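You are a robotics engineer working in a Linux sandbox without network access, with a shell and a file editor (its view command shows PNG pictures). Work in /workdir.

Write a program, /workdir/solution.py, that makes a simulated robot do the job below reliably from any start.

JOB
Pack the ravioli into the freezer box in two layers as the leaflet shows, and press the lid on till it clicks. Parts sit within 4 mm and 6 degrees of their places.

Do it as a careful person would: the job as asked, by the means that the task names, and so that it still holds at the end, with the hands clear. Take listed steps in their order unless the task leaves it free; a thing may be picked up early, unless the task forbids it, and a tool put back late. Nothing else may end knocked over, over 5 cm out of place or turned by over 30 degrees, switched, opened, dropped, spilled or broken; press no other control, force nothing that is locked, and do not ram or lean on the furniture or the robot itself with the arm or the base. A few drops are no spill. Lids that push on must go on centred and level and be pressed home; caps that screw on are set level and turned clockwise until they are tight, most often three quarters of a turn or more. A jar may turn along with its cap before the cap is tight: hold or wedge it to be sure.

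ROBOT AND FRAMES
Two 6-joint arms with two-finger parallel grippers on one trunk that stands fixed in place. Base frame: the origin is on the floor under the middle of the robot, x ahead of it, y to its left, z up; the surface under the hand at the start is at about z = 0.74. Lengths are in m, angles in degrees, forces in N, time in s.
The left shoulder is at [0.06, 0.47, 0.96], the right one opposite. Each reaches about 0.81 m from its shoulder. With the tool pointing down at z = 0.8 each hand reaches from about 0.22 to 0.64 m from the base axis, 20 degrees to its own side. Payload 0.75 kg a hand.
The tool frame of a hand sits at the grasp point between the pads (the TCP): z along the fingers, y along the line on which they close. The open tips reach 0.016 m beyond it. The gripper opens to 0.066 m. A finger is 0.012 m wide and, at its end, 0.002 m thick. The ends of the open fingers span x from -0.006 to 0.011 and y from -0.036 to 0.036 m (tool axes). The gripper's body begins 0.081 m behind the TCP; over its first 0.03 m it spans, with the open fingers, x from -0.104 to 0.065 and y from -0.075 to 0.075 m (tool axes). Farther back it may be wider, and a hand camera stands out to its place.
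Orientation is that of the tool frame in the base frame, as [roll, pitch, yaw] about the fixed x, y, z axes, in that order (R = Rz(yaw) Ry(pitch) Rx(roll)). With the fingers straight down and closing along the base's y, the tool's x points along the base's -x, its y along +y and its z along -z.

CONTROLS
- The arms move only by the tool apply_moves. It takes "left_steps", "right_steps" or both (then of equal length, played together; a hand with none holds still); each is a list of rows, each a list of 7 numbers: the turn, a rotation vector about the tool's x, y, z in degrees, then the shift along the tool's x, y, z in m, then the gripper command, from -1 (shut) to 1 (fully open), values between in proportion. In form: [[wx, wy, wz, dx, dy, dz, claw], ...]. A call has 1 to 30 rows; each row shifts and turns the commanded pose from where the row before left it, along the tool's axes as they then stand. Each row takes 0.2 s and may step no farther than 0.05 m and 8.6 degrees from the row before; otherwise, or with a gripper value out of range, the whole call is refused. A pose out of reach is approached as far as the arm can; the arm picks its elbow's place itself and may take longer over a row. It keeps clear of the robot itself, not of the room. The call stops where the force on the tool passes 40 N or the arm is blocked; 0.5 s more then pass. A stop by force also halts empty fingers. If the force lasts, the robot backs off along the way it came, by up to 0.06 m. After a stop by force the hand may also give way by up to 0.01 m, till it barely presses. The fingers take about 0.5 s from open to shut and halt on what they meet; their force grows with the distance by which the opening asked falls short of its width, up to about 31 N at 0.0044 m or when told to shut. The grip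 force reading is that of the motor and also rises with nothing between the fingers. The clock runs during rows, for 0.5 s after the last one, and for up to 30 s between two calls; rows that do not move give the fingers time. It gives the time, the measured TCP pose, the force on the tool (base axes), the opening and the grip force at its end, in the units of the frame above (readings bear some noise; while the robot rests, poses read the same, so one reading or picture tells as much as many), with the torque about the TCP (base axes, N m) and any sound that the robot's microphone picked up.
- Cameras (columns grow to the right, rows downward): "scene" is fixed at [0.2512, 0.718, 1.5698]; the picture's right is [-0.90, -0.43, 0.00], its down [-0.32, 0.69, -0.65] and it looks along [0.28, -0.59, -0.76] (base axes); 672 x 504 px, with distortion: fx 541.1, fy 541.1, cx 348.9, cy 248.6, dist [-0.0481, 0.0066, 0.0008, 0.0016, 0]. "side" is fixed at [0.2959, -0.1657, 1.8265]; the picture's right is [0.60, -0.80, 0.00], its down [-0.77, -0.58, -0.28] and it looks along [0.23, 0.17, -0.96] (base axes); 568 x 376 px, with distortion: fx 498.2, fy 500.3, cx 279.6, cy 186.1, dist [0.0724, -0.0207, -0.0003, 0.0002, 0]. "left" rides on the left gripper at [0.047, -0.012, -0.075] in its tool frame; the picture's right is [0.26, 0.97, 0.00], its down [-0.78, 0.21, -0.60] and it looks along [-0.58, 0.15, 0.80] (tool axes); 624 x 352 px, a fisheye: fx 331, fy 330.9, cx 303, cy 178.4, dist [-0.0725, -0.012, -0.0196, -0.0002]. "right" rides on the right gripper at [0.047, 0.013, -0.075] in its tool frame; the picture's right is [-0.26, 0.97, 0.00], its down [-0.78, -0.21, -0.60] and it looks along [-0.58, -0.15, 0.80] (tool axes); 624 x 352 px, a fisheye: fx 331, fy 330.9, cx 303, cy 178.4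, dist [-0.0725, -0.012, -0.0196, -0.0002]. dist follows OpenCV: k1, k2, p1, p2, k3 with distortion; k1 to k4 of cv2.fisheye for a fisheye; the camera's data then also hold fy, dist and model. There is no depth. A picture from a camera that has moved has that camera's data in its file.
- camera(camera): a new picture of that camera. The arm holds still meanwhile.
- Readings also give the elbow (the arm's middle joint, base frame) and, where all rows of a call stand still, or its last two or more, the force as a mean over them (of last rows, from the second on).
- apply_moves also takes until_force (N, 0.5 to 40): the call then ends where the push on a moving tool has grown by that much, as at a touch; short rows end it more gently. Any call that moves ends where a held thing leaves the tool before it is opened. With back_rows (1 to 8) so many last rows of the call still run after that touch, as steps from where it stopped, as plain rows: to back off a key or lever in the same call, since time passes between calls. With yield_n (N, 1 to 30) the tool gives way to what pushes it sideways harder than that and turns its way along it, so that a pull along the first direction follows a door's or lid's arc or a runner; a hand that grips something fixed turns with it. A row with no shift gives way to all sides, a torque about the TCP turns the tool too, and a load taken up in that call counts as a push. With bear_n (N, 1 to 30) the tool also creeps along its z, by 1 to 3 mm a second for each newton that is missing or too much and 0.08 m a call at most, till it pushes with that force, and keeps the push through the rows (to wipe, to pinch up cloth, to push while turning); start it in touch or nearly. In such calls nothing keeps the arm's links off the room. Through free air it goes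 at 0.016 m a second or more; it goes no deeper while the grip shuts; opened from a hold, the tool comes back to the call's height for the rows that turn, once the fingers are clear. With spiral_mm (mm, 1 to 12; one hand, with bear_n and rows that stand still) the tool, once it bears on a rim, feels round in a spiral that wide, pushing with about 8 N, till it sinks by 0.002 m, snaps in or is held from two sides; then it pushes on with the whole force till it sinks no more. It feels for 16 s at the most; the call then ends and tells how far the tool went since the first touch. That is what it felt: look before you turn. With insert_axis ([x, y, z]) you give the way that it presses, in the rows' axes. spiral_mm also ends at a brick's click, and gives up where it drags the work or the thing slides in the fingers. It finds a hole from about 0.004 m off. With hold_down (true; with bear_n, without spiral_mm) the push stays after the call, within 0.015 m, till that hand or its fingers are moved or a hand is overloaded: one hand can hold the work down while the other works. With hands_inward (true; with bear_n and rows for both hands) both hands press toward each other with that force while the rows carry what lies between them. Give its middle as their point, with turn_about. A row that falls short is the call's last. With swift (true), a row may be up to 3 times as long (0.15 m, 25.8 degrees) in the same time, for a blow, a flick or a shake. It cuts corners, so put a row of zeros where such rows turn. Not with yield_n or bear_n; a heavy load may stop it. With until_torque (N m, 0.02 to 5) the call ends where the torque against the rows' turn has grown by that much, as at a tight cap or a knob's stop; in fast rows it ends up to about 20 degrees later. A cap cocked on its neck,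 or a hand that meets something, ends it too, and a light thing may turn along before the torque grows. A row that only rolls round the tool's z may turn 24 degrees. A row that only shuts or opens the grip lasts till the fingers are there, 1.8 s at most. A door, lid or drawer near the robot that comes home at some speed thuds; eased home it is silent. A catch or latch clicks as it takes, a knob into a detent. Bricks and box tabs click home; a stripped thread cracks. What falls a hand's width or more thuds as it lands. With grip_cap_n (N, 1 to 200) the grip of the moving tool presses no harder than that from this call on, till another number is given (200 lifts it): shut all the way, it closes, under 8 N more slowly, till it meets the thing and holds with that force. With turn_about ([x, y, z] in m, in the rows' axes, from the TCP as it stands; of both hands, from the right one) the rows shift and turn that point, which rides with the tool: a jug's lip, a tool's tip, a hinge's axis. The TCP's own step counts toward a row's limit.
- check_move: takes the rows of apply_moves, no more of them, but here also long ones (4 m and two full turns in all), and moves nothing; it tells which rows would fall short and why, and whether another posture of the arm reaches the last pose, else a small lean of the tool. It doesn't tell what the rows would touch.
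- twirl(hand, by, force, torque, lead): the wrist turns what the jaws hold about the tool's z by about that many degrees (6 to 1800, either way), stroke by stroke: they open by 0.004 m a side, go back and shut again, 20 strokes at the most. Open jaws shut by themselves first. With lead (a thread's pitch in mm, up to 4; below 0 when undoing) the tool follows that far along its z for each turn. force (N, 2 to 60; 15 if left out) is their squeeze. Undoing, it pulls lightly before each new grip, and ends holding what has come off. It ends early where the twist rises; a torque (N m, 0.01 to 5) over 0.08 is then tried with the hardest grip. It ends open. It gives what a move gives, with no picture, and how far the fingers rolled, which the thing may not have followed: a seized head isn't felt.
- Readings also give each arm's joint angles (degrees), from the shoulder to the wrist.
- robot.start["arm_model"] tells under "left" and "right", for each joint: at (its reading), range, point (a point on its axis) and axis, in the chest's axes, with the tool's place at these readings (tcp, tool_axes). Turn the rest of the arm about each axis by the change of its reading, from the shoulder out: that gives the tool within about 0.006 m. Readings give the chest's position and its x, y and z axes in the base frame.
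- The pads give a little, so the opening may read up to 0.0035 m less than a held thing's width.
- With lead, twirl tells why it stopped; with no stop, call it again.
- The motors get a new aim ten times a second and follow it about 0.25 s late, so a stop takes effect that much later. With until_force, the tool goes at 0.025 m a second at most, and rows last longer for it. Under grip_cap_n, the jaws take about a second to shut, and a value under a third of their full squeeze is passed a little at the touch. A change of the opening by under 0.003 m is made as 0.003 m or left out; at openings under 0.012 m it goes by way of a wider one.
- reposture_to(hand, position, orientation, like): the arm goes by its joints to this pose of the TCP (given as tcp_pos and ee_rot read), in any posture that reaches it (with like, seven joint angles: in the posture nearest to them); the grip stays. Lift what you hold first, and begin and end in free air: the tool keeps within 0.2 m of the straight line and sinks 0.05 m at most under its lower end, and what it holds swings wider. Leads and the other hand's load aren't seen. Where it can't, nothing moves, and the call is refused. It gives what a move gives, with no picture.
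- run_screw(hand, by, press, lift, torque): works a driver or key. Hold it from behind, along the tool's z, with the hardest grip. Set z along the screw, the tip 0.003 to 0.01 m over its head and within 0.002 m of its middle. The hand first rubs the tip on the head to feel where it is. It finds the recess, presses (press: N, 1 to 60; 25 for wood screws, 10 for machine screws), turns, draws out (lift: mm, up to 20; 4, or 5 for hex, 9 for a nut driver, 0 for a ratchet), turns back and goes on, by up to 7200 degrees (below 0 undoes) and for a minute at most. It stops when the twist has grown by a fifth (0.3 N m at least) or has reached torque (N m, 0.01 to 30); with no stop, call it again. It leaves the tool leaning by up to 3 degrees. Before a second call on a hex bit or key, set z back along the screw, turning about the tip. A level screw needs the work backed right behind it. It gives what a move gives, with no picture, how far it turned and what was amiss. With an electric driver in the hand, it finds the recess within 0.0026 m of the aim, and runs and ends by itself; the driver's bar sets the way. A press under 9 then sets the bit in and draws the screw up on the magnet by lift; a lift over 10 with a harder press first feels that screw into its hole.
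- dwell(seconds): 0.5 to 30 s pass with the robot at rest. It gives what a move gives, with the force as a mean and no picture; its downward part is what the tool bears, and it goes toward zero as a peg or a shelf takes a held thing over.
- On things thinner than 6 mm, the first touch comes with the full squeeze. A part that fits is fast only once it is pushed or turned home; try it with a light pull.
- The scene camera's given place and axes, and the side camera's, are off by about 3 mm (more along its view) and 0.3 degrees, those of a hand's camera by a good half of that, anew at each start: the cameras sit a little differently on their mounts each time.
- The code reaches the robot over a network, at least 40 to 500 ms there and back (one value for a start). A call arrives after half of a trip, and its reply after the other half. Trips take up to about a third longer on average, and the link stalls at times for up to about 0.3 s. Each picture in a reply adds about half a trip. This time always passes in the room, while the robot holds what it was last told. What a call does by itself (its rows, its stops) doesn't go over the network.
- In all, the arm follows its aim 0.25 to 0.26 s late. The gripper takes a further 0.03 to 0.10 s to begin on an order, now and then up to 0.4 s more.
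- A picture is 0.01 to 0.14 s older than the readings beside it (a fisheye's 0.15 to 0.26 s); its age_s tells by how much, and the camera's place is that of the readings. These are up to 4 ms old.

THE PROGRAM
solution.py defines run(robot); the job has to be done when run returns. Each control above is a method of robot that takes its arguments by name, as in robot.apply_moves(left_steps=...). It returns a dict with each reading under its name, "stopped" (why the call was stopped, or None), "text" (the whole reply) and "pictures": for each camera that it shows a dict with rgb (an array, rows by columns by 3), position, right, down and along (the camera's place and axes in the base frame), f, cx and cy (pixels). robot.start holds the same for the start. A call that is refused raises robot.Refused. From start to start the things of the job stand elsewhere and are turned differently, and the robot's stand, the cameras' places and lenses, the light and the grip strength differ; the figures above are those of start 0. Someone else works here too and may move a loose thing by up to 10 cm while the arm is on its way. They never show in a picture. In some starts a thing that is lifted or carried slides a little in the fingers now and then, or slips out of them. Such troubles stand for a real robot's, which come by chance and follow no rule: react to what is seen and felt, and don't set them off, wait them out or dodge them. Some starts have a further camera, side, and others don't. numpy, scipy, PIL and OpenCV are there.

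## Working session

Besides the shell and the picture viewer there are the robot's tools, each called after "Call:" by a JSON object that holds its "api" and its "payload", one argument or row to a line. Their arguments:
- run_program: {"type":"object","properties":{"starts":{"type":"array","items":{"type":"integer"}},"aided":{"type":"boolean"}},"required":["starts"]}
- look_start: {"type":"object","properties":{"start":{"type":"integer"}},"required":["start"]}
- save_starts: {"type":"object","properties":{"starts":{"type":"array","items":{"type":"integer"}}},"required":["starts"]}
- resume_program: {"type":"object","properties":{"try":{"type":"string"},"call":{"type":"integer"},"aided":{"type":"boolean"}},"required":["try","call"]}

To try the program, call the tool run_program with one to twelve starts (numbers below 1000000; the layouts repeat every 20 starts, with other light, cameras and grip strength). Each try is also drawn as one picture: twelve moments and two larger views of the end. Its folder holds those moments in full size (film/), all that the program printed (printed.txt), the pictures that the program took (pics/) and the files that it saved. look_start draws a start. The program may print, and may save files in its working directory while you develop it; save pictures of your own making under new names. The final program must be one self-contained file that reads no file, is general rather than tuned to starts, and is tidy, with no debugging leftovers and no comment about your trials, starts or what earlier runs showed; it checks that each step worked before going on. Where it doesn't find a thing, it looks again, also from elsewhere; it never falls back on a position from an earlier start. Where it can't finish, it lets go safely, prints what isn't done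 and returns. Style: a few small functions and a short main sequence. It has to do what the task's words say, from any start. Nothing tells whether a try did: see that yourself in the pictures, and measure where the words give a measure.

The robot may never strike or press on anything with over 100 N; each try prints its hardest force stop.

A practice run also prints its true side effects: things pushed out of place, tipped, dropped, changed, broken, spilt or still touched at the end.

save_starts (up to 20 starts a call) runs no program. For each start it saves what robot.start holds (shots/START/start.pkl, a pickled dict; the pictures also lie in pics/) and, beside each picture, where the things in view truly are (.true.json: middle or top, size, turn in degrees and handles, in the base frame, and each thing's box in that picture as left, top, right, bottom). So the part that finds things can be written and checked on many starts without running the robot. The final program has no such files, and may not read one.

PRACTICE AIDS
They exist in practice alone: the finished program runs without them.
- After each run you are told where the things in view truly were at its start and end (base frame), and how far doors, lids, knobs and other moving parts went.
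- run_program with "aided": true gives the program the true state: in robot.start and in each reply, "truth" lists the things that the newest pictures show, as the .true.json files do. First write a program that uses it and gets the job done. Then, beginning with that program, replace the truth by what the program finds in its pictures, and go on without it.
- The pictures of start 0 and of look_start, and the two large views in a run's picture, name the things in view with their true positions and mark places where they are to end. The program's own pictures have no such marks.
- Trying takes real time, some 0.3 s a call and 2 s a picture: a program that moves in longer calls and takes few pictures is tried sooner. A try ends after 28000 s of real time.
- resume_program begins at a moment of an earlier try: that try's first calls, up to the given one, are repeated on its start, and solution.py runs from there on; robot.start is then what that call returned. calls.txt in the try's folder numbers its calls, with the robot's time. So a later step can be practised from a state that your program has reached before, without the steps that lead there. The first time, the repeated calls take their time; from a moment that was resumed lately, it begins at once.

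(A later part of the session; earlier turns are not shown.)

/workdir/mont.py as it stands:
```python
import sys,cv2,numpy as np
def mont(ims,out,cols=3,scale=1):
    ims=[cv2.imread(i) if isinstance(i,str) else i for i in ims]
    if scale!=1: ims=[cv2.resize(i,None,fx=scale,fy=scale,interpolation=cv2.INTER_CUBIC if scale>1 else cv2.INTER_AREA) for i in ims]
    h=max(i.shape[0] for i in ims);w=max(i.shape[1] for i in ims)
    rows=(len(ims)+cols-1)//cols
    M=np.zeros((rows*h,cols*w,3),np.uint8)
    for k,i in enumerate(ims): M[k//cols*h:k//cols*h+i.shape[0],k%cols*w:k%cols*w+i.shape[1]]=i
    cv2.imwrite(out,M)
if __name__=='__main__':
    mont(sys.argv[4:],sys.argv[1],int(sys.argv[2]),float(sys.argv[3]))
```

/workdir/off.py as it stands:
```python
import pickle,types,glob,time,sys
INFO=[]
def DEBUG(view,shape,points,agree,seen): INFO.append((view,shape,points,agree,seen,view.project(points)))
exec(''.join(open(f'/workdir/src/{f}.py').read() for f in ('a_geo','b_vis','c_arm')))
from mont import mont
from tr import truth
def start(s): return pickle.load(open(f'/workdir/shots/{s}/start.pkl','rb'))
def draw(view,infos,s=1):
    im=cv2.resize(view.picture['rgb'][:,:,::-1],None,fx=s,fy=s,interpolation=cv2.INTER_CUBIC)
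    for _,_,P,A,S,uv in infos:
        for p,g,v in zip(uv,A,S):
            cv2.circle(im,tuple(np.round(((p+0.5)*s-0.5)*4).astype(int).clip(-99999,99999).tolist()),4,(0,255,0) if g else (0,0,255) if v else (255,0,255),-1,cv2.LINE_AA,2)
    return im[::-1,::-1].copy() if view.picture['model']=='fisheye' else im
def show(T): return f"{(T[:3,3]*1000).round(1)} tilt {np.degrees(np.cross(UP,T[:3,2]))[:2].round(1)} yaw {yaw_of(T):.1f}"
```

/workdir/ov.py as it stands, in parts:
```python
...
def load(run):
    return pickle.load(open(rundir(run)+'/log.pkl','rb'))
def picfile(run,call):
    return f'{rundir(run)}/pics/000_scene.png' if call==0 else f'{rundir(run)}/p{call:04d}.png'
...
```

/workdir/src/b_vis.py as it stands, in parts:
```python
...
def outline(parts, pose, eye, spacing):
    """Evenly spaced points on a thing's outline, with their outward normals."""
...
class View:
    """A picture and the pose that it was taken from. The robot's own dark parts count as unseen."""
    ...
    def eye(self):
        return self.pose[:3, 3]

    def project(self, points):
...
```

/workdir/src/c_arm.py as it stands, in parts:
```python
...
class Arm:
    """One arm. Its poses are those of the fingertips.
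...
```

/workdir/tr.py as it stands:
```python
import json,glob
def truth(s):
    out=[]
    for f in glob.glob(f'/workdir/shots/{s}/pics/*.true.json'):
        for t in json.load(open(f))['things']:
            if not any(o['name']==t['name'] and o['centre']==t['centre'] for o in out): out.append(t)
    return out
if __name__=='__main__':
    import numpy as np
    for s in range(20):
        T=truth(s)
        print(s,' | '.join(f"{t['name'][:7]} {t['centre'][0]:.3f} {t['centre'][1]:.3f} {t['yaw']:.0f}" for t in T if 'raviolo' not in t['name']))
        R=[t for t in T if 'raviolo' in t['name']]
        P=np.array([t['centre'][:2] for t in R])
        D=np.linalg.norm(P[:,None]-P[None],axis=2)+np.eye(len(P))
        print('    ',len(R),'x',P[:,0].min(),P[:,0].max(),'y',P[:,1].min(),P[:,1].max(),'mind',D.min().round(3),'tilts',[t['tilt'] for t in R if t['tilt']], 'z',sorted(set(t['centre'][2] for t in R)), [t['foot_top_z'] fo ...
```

Call:
{"api": "run_program", "payload": {
  "starts": [0,5,10],
  "aided": true
}}

```text
start 0: the program ran to its end; ended at 724 s after 445 calls; force stops 0; side effects: none; picture: runs/013_start0/film.png
truly, at the start (base frame, m): freezer box middle [0.575, 0.0, 0.779], turned -90.0 degrees; long divider middle [0.4, 0.0, 0.763], turned -90.0 degrees; short divider middle [0.445, 0.078, 0.763], turned -90.0 degrees; short divider middle [0.445, -0.078, 0.763], turned -90.0 degrees; box shelf middle [0.447, -0.26, 0.765], turned -88.0 degrees; orange raviolo middle [0.489, 0.452, 0.757], turned -160.0 degrees; orange raviolo middle [0.544, 0.244, 0.761], turned 120.0 degrees; orange raviolo middle [0.735, 0.334, 0.749], turned -34.0 degrees; orange raviolo middle [0.629, 0.168, 0.761], turned -177.0 degrees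; orange raviolo middle [0.524, 0.355, 0.761], turned -66.0 degrees; orange raviolo middle [0.605, 0.321, 0.761], turned 90.0 degrees; green raviolo middle [0.382, 0.254, 0.761], turned 86.0 degrees; pink raviolo middle [0.516, 0.16, 0.761], turned -31.0 degrees; green raviolo middle [0.65, 0.248, 0.761], turned -51.0 degrees; green raviolo middle [0.388, 0.178, 0.761], turned -20.0 degrees; pink raviolo middle [0.378, 0.366, 0.761], turned 53.0 degrees
truly, at the end (base frame, m): freezer box middle [0.575, -0.302, 0.779], turned -91.0 degrees; long divider middle [0.574, -0.302, 0.767], turned -91.0 degrees; short divider middle [0.574, -0.271, 0.767], turned 179.0 degrees; short divider middle [0.574, -0.333, 0.767], turned 179.0 degrees; box shelf middle [0.443, -0.259, 0.765], turned -90.0 degrees; orange raviolo middle [0.543, -0.301, 0.765], turned 56.0 degrees; orange raviolo middle [0.607, -0.241, 0.765], turned 138.0 degrees; orange raviolo middle [0.606, -0.302, 0.765], turned -93.0 degrees; orange raviolo middle [0.542, -0.239, 0.765], turned -67.0 degrees; orange raviolo middle [0.607, -0.363, 0.765], turned -151.0 degrees; orange raviolo middle [0.542, -0.362, 0.765], turned -91.0 degrees; green raviolo middle [0.382, 0.254, 0.761], turned 86.0 degrees; pink raviolo middle [0.516, 0.16, 0.761], turned -31.0 degrees; green raviolo middle [0.65, 0.248, 0.761], turned -51.0 degrees; green raviolo middle [0.388, 0.178, 0.761], turned -20.0 degrees; pink raviolo middle [0.378, 0.366, 0.761], turned 53.0 degrees
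[61] misfit [ 0.5 -0.1  1.9] t[-0.2 -0.1] y-0.3
[65] misfit [ 0.5 -0.2  0.5] t[0. 0.] y-0.3
[90] misfit [2.8 0.  1.2] t[ 0.1 -0.1] y0.1
[94] misfit [ 2.9 -0.1  0.5] t[-0.1  0. ] y-0.1
[131] misfit [-0.9  0.  -0.1] t[-0.   0.1] y-0.4
[135] misfit [-0.7 -0.   0.3] t[-0.1 -0. ] y-0.7
[178] at [-0.3  1.4  2.9] t[0.2 0.1] y-135.0
[182] laid [-0.5  2.8  0.1] t[0.  0.1] y-135.3
[182] TROUBLE the orange raviolo is off the middle of its cell
[206] at [ 1.  -0.9  4.2] t[-0.2 -0.3] y-135.0
[210] laid [ 1.8 -1.  -0.4] t[-0. -0.] y-135.0
[246] at [0.7 0.7 4.5] t[0.  0.3] y135.2
[250] laid [ 0.2 -1.6 -0.5] t[-0. -0.] y135.8
[289] at [ 0.2 -1.   4.4] t[-0.8  0.1] y-104.7
[293] laid [ 0.4  0.1 -0.4] t[-0. -0.] y-105.0
[332] at [ 0.4 -1.   4.9] t[0.2 0. ] y90.1
[336] laid [ 0.1 -1.2 -0.6] t[-0.1  0. ] y89.5
[377] at [-0.3 -0.6  3.6] t[-0.1  0.1] y-36.1
[381] laid [-0.4  0.2 -0.4] t[-0.1 -0. ] y-37.3
[421] at [0.2 0.9 1.2] t[0.  0.1] y44.8
[425] laid [ -0.5 -64.1  -0.3] t[-0.1 -0. ] y44.6
[425] TROUBLE the orange raviolo is off the middle of its cell
[430] TROUBLE the orange raviolo is out of reach
[435] TROUBLE the orange raviolo is out of reach
[440] TROUBLE the orange raviolo is out of reach
[445] TROUBLE the orange raviolo is out of reach
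[445] Traceback (most recent call last):
  File "solution.py", line 979, in run
    try: _run(_Proxy(robot))
         ~~~~^^^^^^^^^^^^^^^
  File "solution.py", line 911, in run
    retry(lay_raviolo,R,box,Thing(R,RAVIOLI['orange'],frame(relay)),np.array([x,y,FLOOR]))
    ~~~~~^^^^^^^^^^^^^^^^^^^^^^^^^^^^^^^^^^^^^^^^^^^^^^^^^^^^^^^^^^^^^^^^^^^^^^^^^^^^^^^^^
  File "solution.py", line 901, in retry
    raise Trouble('gave up')
<run_path>.Trouble: gave up

[445] END clock 723.3

start 5: the program ran to its end; ended at 765 s after 446 calls; force stops 2, the hardest at 46 N; side effects: none; picture: runs/013_start5/film.png
truly, at the start (base frame, m): freezer box middle [0.459, -0.087, 0.779], turned 78.0 degrees; long divider middle [0.3, -0.05, 0.763], turned -90.0 degrees; short divider middle [0.345, 0.028, 0.763], turned -90.0 degrees; short divider middle [0.345, -0.128, 0.763], turned -90.0 degrees; box shelf middle [0.347, -0.31, 0.765], turned -88.0 degrees; orange raviolo middle [0.283, 0.308, 0.761], turned 160.0 degrees; orange raviolo middle [0.392, 0.311, 0.761], turned 13.0 degrees; orange raviolo middle [0.56, 0.423, 0.749], turned 121.0 degrees; orange raviolo middle [0.557, 0.093, 0.761], turned 72.0 degrees; orange raviolo middle [0.474, 0.274, 0.761], turned -66.0 degrees; orange raviolo middle [0.632, 0.221, 0.749], turned 7.0 degrees; green raviolo middle [0.315, 0.22, 0.761], turned -135.0 degrees; pink raviolo middle [0.396, 0.119, 0.761], turned -26.0 degrees; green raviolo middle [0.55, 0.198, 0.761], turned -51.0 degrees; green raviolo middle [0.285, 0.104, 0.761], turned -23.0 degrees; pink raviolo middle [0.462, 0.385, 0.761], turned 143.0 degrees
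truly, at the end (base frame, m): freezer box middle [0.531, -0.35, 0.779], turned 80.0 degrees; long divider middle [0.532, -0.35, 0.767], turned -100.0 degrees; short divider middle [0.537, -0.319, 0.767], turned 170.0 degrees; short divider middle [0.526, -0.38, 0.767], turned 170.0 degrees; box shelf middle [0.347, -0.31, 0.765], turned -88.0 degrees; orange raviolo middle [0.572, -0.294, 0.765], turned -39.0 degrees; orange raviolo middle [0.486, -0.403, 0.765], turned 28.0 degrees; orange raviolo middle [0.515, -0.285, 0.765], turned 79.0 degrees; orange raviolo middle [0.514, -0.282, 0.782], turned 4.0 degrees; orange raviolo middle [0.549, -0.416, 0.765], turned 6.0 degrees; orange raviolo middle [0.571, -0.355, 0.765], turned 96.0 degrees; green raviolo middle [0.315, 0.22, 0.761], turned -134.0 degrees; pink raviolo middle [0.396, 0.119, 0.761], turned -26.0 degrees; green raviolo middle [0.55, 0.198, 0.761], turned -51.0 degrees; green raviolo middle [0.285, 0.104, 0.761], turned -23.0 degrees; pink raviolo middle [0.462, 0.385, 0.761], turned 143.0 degrees
[57] misfit [ 0.3  0.8 -0.1] t[-0.1  0.1] y-0.1
[61] misfit [-1.9 -0.   0.2] t[-0.1  0. ] y-0.1
[82] misfit [0.3 0.5 1.8] t[-0.2 -0.7] y-0.6
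[86] misfit [ 0.5 -0.2  0.2] t[-0.1 -0. ] y-0.8
[109] misfit [-0.1 -0.3  0.8] t[ 0.  -0.3] y0.3
[113] misfit [-0.6 -0.8  0.1] t[-0.1 -0. ] y-0.1
[149] at [-0.6  0.3  4.7] t[ 0.1 -0. ] y45.0
[153] laid [-0.7  1.6 -0.1] t[-0.  0.] y45.5
[191] at [0.6 0.7 5. ] t[-0.2 -0.1] y-45.0
[195] laid [ 0.8  1.9 -0.2] t[-0.  0.] y-45.1
[231] at [-0.4  0.2  4.5] t[ 0.1 -0. ] y74.8
[235] laid [-0.   0.1 -0.2] t[-0.  0.] y75.1
[275] at [ 1.9 -1.6  4.4] t[-0.6 -0.3] y-89.8
[279] laid [ 1.6 -1.5 -0.3] t[-0.  0.] y-89.8
[311] TROUBLE the orange raviolo was not gripped
[332] at [-0.3 -0.7  4.1] t[0.1 0.1] y143.9
[336] laid [-0.2  0.2 -0.2] t[-0. -0.] y144.4
[378] at [-1.  -0.4  3.7] t[ 1.1 -1. ] y-134.8
[382] laid [  0.5 -64.3  -0.1] t[-0. -0.] y-134.4
[382] TROUBLE the orange raviolo is off the middle of its cell
[396]    !! call 396 stopped: stopped in row 1 (right hand): the force on the tool passed its limit at 40 N (the readings are from after the stop); the commanded pose is now the measured one
[396] TROUBLE the right arm was stopped: stopped in row 1 (right hand): the force on the tool passed its limit at 40 N (the readings are from after the stop); the commanded pose is now the measured one
[410]    !! call 410 stopped: stopped in row 1 (right hand): the force on the tool passed its limit at 46 N (the readings are from after the stop); the commanded pose is now the measured one
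[410] TROUBLE the right arm was stopped: stopped in row 1 (right hand): the force on the tool passed its limit at 46 N (the readings are from after the stop); the commanded pose is now the measured one
[435] at [ 2.4 -4.2 15.2] t[-0.8 -0.9] y-121.6
[439] TROUBLE the orange raviolo is not where it was
[446] TROUBLE the orange raviolo is not where it was
[446] Traceback (most recent call last):
  File "solution.py", line 979, in run
    try: _run(_Proxy(robot))
         ~~~~^^^^^^^^^^^^^^^
  File "solution.py", line 911, in run
    retry(lay_raviolo,R,box,Thing(R,RAVIOLI['orange'],frame(relay)),np.array([x,y,FLOOR]))
    ~~~~~^^^^^^^^^^^^^^^^^^^^^^^^^^^^^^^^^^^^^^^^^^^^^^^^^^^^^^^^^^^^^^^^^^^^^^^^^^^^^^^^^
  File "solution.py", line 901, in retry
    raise Trouble('gave up')
<run_path>.Trouble: gave up

[446] END clock 764.1

start 10: the program ran to its end; ended at 233 s after 118 calls; force stops 0; side effects: none; picture: runs/013_start10/film.png
truly, at the start (base frame, m): freezer box middle [0.544, 0.045, 0.779], turned -94.0 degrees; long divider middle [0.391, 0.063, 0.763], turned -91.0 degrees; short divider middle [0.436, 0.141, 0.763], turned -91.0 degrees; short divider middle [0.435, -0.015, 0.763], turned -91.0 degrees; box shelf middle [0.435, -0.197, 0.765], turned -89.0 degrees; orange raviolo middle [0.371, 0.363, 0.761], turned -103.0 degrees; orange raviolo middle [0.387, 0.434, 0.761], turned -162.0 degrees; orange raviolo middle [0.581, 0.419, 0.761], turned -4.0 degrees; orange raviolo middle [0.642, 0.231, 0.761], turned -30.0 degrees; orange raviolo middle [0.446, 0.289, 0.761], turned -25.0 degrees; orange raviolo middle [0.734, 0.502, 0.749], turned 45.0 degrees; green raviolo middle [0.563, 0.347, 0.761], turned -93.0 degrees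; pink raviolo middle [0.379, 0.208, 0.761], turned -77.0 degrees; green raviolo middle [0.643, 0.308, 0.761], turned -51.0 degrees; green raviolo middle [0.566, 0.232, 0.761], turned -18.0 degrees; pink raviolo middle [0.464, 0.487, 0.761], turned -115.0 degrees
truly, at the end (base frame, m): freezer box middle [0.581, -0.246, 0.779], turned -91.0 degrees; long divider middle [0.581, -0.246, 0.767], turned -92.0 degrees; short divider middle [0.436, 0.141, 0.763], turned -91.0 degrees; short divider middle [0.435, -0.015, 0.763], turned -91.0 degrees; box shelf middle [0.435, -0.197, 0.765], turned -89.0 degrees; orange raviolo middle [0.371, 0.363, 0.761], turned -103.0 degrees; orange raviolo middle [0.387, 0.434, 0.761], turned -162.0 degrees; orange raviolo middle [0.581, 0.419, 0.761], turned -4.0 degrees; orange raviolo middle [0.642, 0.231, 0.761], turned -30.0 degrees; orange raviolo middle [0.446, 0.289, 0.761], turned -25.0 degrees; orange raviolo middle [0.734, 0.502, 0.749], turned 45.0 degrees; green raviolo middle [0.563, 0.347, 0.761], turned -93.0 degrees; pink raviolo middle [0.379, 0.208, 0.761], turned -77.0 degrees; green raviolo middle [0.643, 0.308, 0.761], turned -51.0 degrees; green raviolo middle [0.566, 0.232, 0.761], turned -18.0 degrees; pink raviolo middle [0.464, 0.487, 0.761], turned -115.0 degrees
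[54] misfit [-0.5  1.3  0.2] t[-0.4 -0.1] y-0.3
[58] TROUBLE the long divider is not where it was
[73] TROUBLE the long divider was not found
[88] TROUBLE the long divider was not found
[103] TROUBLE the long divider was not found
[118] TROUBLE the long divider was not found
[118] Traceback (most recent call last):
  File "solution.py", line 979, in run
    try: _run(_Proxy(robot))
         ~~~~^^^^^^^^^^^^^^^
  File "solution.py", line 904, in run
    retry(fit_divider,R,box,Thing(R,LONG,R.board@frame((-0.125,0,0),90)),frame((0,0,FLOOR)))
    ~~~~~^^^^^^^^^^^^^^^^^^^^^^^^^^^^^^^^^^^^^^^^^^^^^^^^^^^^^^^^^^^^^^^^^^^^^^^^^^^^^^^^^^^
  File "solution.py", line 901, in retry
    raise Trouble('gave up')
<run_path>.Trouble: gave up

[118] END clock 232.2
```

```bash
cd /workdir && grep -E "#(425|182|210|381) " runs/013_start0/dev.txt | cut -c1-200; grep -E "#(382) " runs/013_start5/dev.txt | cut -c1-200; grep -E "#(58) " runs/013_start10/dev.txt | cut -c1-200; grep -E "#(65|94|135) " runs/013_start0/dev.txt | cut -c1-200; sed -n '/grip#30[0-9]/,/#33[0-2]/p' runs/013_start5/dev.txt | head -24 | cut -c1-190; python3 ov.py 013_start0 425 182 94; cp v/a.png v/b.png; python3 ov.py 013_start5 382 307-309; cp v/a.png v/c.png; python3 ov.py 013_start10 54 58 60; python3 -c "
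import cv2,numpy as np
I=[cv2.imread(f'v/{n}.png') for n in 'bca']; w=max(i.shape[1] for i in I)
cv2.imwrite('v/a.png',np.vstack([np.pad(i,((0,0),(0,w-i.shape[1]),(0,0))) for i in I]))"
```

```text
   spot#182 box  [ 587.2 -299.3  751.7] t[ 0.1 -0. ] y89.6 [0.7, 0.71, 0.71, 0.14, 0.54, 0.2, 0.53, 0.4, 0.12, 0.4] inn[-0.6  0.3  0.1] TRUE [ 580 -303  779] y-91 t0 E[ 1.2  0.2 -0.5 -2.  -1.8  1.6]
   spot#182 orange raviolo  [ 615.9 -362.   755.7] t[-0. -0.] y-45.7 [0.85, 0.85, 0.85] inn[-1.5 -0.3 -0.5] TRUE [ 609 -367  765] y-154 t0
   spot#210 box  [ 583.8 -298.7  752.1] t[-0.  0.] y88.6 [0.67, 0.7, 0.7, 0.12, 0.54, 0.51, 0.5, 0.13, 0.4, 0.41] inn[-0.6  0.2  0. ] TRUE [ 575 -302  779] y-92 t0 E[ 1.2  0.1 -0.6 -2.  -1.7  1.7]
   spot#210 orange raviolo  [ 615.3 -359.7  755.7] t[-0. -0.] y-46.5 [0.95, 0.95, 0.95] inn[-0.3  0.9 -0.5] TRUE [ 607 -364  765] y-152 t0
   spot#381 box  [ 581.6 -296.4  752.3] t[-0.   0.1] y89.1 [0.58, 0.65, 0.64, 0.43, 0.23, 0.35, 0.09, 0.35, 0.24, 0.19] inn[ 0.3 -0.5  0.1] TRUE [ 575 -301  779] y-91 t0 E[ 1.1  0.  -0.4 -2.  -1.9  1.
   spot#381 orange raviolo  [ 614.4 -235.3  755.9] t[ 0. -0.] y51.7 [0.78, 0.78, 0.78] inn[-1.7  0.1 -0.2] TRUE [ 608 -240  765] y138 t0
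   spot#425 box  [ 581.3 -296.6  752.3] t[-0.   0.1] y89.1 [0.59, 0.57, 0.28, 0.45, 0.59, 0.21, 0.26, 0.59, 0.11, 0.16] inn[-0.2 -0.7 -0.1] TRUE [ 575 -302  779] y-91 t0 E[ 1.1  0.1 -0.4 -2.  -2.   1.
   spot#425 orange raviolo  [ 614.4 -235.6  755.9] t[0. 0.] y133.8 [0.63, 0.61, 0.61, 0.66, 0.81, 0.64] inn[65.1 -2.2 -0.1] TRUE [ 607 -241  765] y138 t0
   spot#382 box  [ 502.7 -344.6  752.1] t[-0.  0.] y89.6 [0.68, 0.68, 0.29, 0.51, 0.55, 0.27, 0.26, 0.45, 0.1, 0.21] inn[-0.   0.1 -0. ] TRUE [ 496 -351  779] y89 t0 E[-0.2 -0.1 -0.2  2.5 -2.   0.2]
   spot#382 orange raviolo  [ 535.5 -282.3  755.9] t[0. 0.] y-44.8 [0.15, 0.15, 0.62, 0.56, 0.79, 0.1] inn[64.1  0.9 -0.1] TRUE [ 529 -290  765] y-32 t0
   spot#58 box  [ 588.  -243.7  751.7] t[0. 0.] y89.5 [0.71, 0.75, 0.75, 0.43, 0.29, 0.49, 0.29, 0.25, 0.17, 0.49] inn[-1.4  0.1 -0.4] TRUE [ 581 -246  779] y-91 t0 E[-0.2 -0.1 -0.1  1.2 -1.7 -0.7]
   spot#58 long divider NOT SEEN [ 586.7 -244.2  756. ] t[0. 0.] y89.0 [0.47, 0.47, 0.5, 0.53, 0.45, 0.38, 0.4, 0.42, 0.34, 0.32] inn[ 0.2  0.8 -0.1] TRUE [ 581 -246  767] y-92 t0
   spot#65 box  [ 590.  -299.2  751.5] t[0. 0.] y90.0 [0.7, 0.7, 0.26, 0.21, 0.23, 0.7, 0.19, 0.23, 0.28, 0.16] inn[ 0.1  0.1 -0.1] TRUE [ 583 -303  779] y-91 t0 E[ 1.1  0.2 -0.6 -2.  -1.8  1.3]
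   spot#65 long divider  [ 590.2 -298.8  756. ] t[0. 0.] y89.7 [0.79, 0.79, 0.78, 0.76, 0.64, 0.66, 0.65, 0.44, 0.56] inn[-0.2 -0.  -0. ] TRUE [ 583 -303  767] y-91 t0
   spot#94 box  [ 587.1 -299.8  751.5] t[ 0.1 -0. ] y89.6 [0.73, 0.72, 0.72, 0.52, 0.22, 0.4, 0.47, 0.26, 0.27, 0.45] inn[-0.6  0.  -0.2] TRUE [ 580 -303  779] y-91 t0 E[ 1.1  0.1 -0.5 -2.1 -1.7  1.3]
   spot#94 short divider  [ 589.8 -331.   756. ] t[-0.  0.] y-0.5 [0.85, 0.85, 0.87, 0.76, 0.78, 0.57, 0.55, 0.63, 0.41] inn[-0.  -0.5 -0. ] TRUE [ 581 -334  767] y179 t0
   spot#135 box  [ 587.2 -299.2  751.7] t[0.1 0. ] y89.7 [0.59, 0.6, 0.6, 0.36, 0.29, 0.22, 0.24, 0.6, 0.45, 0.37] inn[-0.4 -0.  -0.2] TRUE [ 580 -303  779] y-91 t0 E[ 1.2  0.1 -0.4 -1.9 -1.8  1.5]
   spot#135 short divider  [ 586.6 -268.3  756. ] t[-0.  0.] y-1.0 [0.68, 0.66, 0.69, 0.56, 0.46, 0.5, 0.57, 0.47] inn[ 0.2 -0.1 -0.1] TRUE [ 580 -272  767] y179 t0
   grip#305 right 0.0400 {} -> w 0.0407 F 0.0 at [315.1 -39.3 814.5] hd -0.5 lean -17.5 roll -0.4
      mv#306 r to [313.9 -39.2 775.9] hd -0.0 lean -17.0 roll 0.0 off [ 0.3 -1.1 -0.6] r[ 0.3 -0.2 -0. ] F[0.3, 1.5, 2.0] st 0.00
   spot#307 orange raviolo  [313.8 -39.3 752.1] t[-0.  0.] y0.3 [0.97, 0.96, 0.96] inn[ 0.  -0.2  0.1] TRUE [310 -44 761] y95 t0
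      mv#308 r to [313.8 -39.3 757.9] hd 0.3 lean -17.0 roll 0.0 off [0.2 2.3 1.4] r[ 0.1 -0.2 -0. ] F[-4.6, -6.1, 3.4] st 0.00
      mv#309 r to [313.8 -39.3 757.9] hd 0.3 lean -17.0 roll 0.0 off [0.3 2.3 1. ] r[ 0.5 -0.2 -0. ] F[5.2, 5.6, 6.7] st 0.00
      mv#310 r to [313.8 -39.3 757.9] hd 0.3 lean -17.0 roll 0.0 off [-1.   0.1  1.4] r[-0.1  0.2  0.2] F[0.9, 0.7, 4.0] st 0.00
   grip#311 right 0.0000 {'grip_cap_n': 3} -> w 0.0352 F 2.4 at [312.6 -40.5 759. ] hd 0.6 lean -17.1 roll -0.4
TROUBLE the orange raviolo was not gripped
   grip#312 right 0.0402 {} -> w 0.04 F 0.1 at [312.9 -41.5 759.3] hd 0.9 lean -17.3 roll -0.5
      mv#313 r to [312.9 -41.5 819.3] hd 0.9 lean -17.3 roll -0.5 off [ 0.2 -0.8 -4.7] r[-0.3 -0.2 -0.7] F[0.9, 0.4, -1.9] st 0.00
   grip#314 right 0.0660 {} -> w 0.066 F 0.1 at [313.5 -42.3 816.4] hd 0.4 lean -17.1 roll -0.8
      mv#315 r to [ 434.1 -364.5  905. ] hd 15.8 lean -0.0 roll 0.0 off [-0.6 -0.3 -2.1] r[1.  0.3 0.1] F[5.3, 1.4, -0.1] st 0.00
   spot#316 box  [ 503.2 -345.   751.9] t[0. 0.] y89.5 [0.83, 0.83, 0.83, 0.45, 0.61, 0.38, 0.34, 0.29, 0.48, 0.58] inn[ 0.2  0.  -0.2] TRUE [ 496 -351  779] y89 t0 E[-0.2 -0.  -0.4  2.4 -2.
      mv#317 r to [ 277.5 -100.8  905. ] hd 59.5 lean -0.0 roll 0.0 off [ 0.9  0.1 -1.9] r[-0.8 -0.5 -0.2] F[-2.9, -3.3, -0.7] st 0.00
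   spot#318 orange raviolo  [313.5 -40.8 751.9] t[-0.  0.] y0.3 [1.0, 1.0, 1.0] inn[-0.3 -1.6 -0.1] TRUE [309 -47 761] y96 t0
      mv#319 r to [313.5 -40.8 812.7] hd 0.0 lean -17.0 roll 0.0 off [-0.2  0.9 -1.2] r[ 0.3  0.1 -0.1] F[0.4, 1.0, 0.8] st 0.00
   spot#320 orange raviolo  [312.8 -41.6 752.1] t[-0.  0.] y0.7 [1.0, 1.0, 1.0] inn[-0.6 -0.7  0.1] TRUE [309 -47 761] y96 t0
   grip#321 right 0.0400 {} -> w 0.0394 F 0.0 at [312.6 -41.5 808.9] hd 0.0 lean -17.5 roll 0.1
      mv#322 r to [312.8 -41.6 775.9] hd 0.4 lean -17.0 roll 0.0 off [1.5 0.1 1.8] r[-0.2 -0.  -0.3] F[1.5, 1.5, 1.1] st 0.00
   spot#323 orange raviolo  [312.7 -41.8 752.2] t[-0.  0.] y1.0 [0.97, 0.97, 0.97] inn[-0.2 -0.3  0.1] TRUE [309 -47 761] y96 t0
      mv#324 r to [312.7 -41.8 758. ] hd 0.7 lean -17.0 roll 0.0 off [-0.3  0.7  1.7] r[ 0.2 -0.  -0.1] F[1.2, 0.8, 4.2] st 0.00
   grip#325 right 0.0000 {'grip_cap_n': 3} -> w 0.0326 F 3.0 at [312.3 -41.1 759.4] hd 0.9 lean -17.1 roll 0.3
      mv#326 r to [312.3 -41.1 789.4] hd 0.9 lean -17.1 roll 0.3 off [ 0.2 -1.  -3. ] r[-0.2 -0.   0.1] F[0.0, 0.0, -3.6] st 0.00
   hand#327 orange raviolo sc 0.88 d[-0.1 -0.3 -0.1] r[0. 0. 0.]
```

View /workdir/v/a.png

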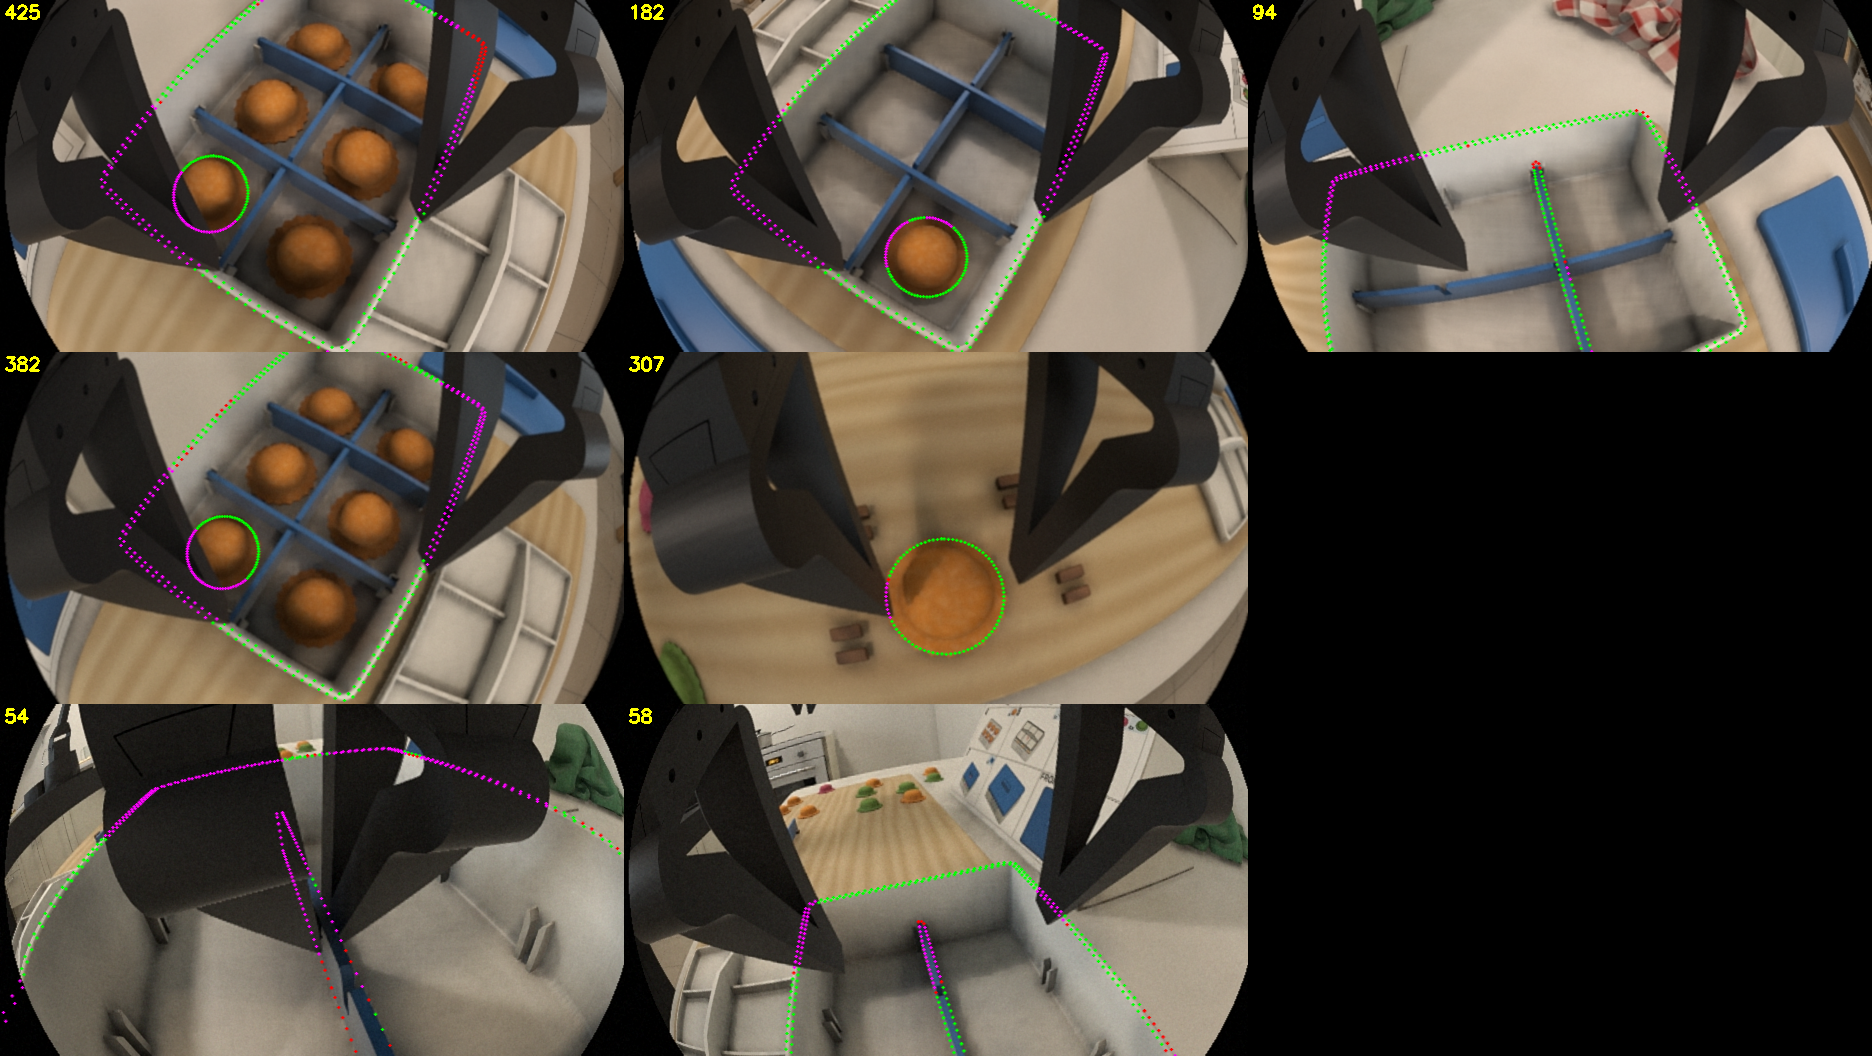

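```bash
cd /workdir && cat off.py | head -40; cat > t25.py <<'EOF'
from ov import *
import pickle
st=pickle.load(open('shots/0/start.pkl','rb'))
class R: start=st
ims=[]
def finger(side,width):
    return np.array([(x+3.5,side*(width*500+y),16-h) for h,xs,ys in((-1.5,(-7,7),(-1.5,3.5)),(30,(-20,17),(-1.5,19)),(45,(-28,24),(-1.5,45)),(80,(-60,25),(-1.5,70))) for x in xs for y in ys])/1000
for run,c,side,w in(('013_start0',425,'right',.066),('013_start5',307,'right',.0407),('013_start10',54,'right',.0023),('012_start0',135,'left',.0319),('012_start0',171,'left',.066),('012_start0',157,'right',.0319)):
    a=Arm(R,side,np.eye(4)); e=[e for e in load(run) if e['call']==c][0]
    v=View(dict(e['cam'],rgb=cv2.imread(picfile(run,c))[:,:,::-1].copy()),a.mount)
    im=v.picture['rgb'][:,:,::-1].copy(); im=(255*(im/255)**0.6).astype(np.uint8)
    for s in(-1,1):
        P=finger(s,w)
        for k in range(3):
            rim=outline([P[4*k:4*k+8]],np.eye(4),v.eye,0.001)[0]
            cv2.polylines(im,[v.project(rim).round().astype(np.int32)],True,(0,255,0),1)
    cv2.circle(im,(303,178),300,(0,0,255),1)
    ims.append(im[::-1,::-1].copy())
mont(ims,'v/a.png',3,1)
EOF
python3 t25.py
```

```text
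import pickle,types,glob,time,sys
INFO=[]
def DEBUG(view,shape,points,agree,seen): INFO.append((view,shape,points,agree,seen,view.project(points)))
exec(''.join(open(f'/workdir/src/{f}.py').read() for f in ('a_geo','b_vis','c_arm')))
from mont import mont
from tr import truth
def start(s): return pickle.load(open(f'/workdir/shots/{s}/start.pkl','rb'))
def draw(view,infos,s=1):
    im=cv2.resize(view.picture['rgb'][:,:,::-1],None,fx=s,fy=s,interpolation=cv2.INTER_CUBIC)
    for _,_,P,A,S,uv in infos:
        for p,g,v in zip(uv,A,S):
            cv2.circle(im,tuple(np.round(((p+0.5)*s-0.5)*4).astype(int).clip(-99999,99999).tolist()),4,(0,255,0) if g else (0,0,255) if v else (255,0,255),-1,cv2.LINE_AA,2)
    return im[::-1,::-1].copy() if view.picture['model']=='fisheye' else im
def show(T): return f"{(T[:3,3]*1000).round(1)} tilt {np.degrees(np.cross(UP,T[:3,2]))[:2].round(1)} yaw {yaw_of(T):.1f}"
```

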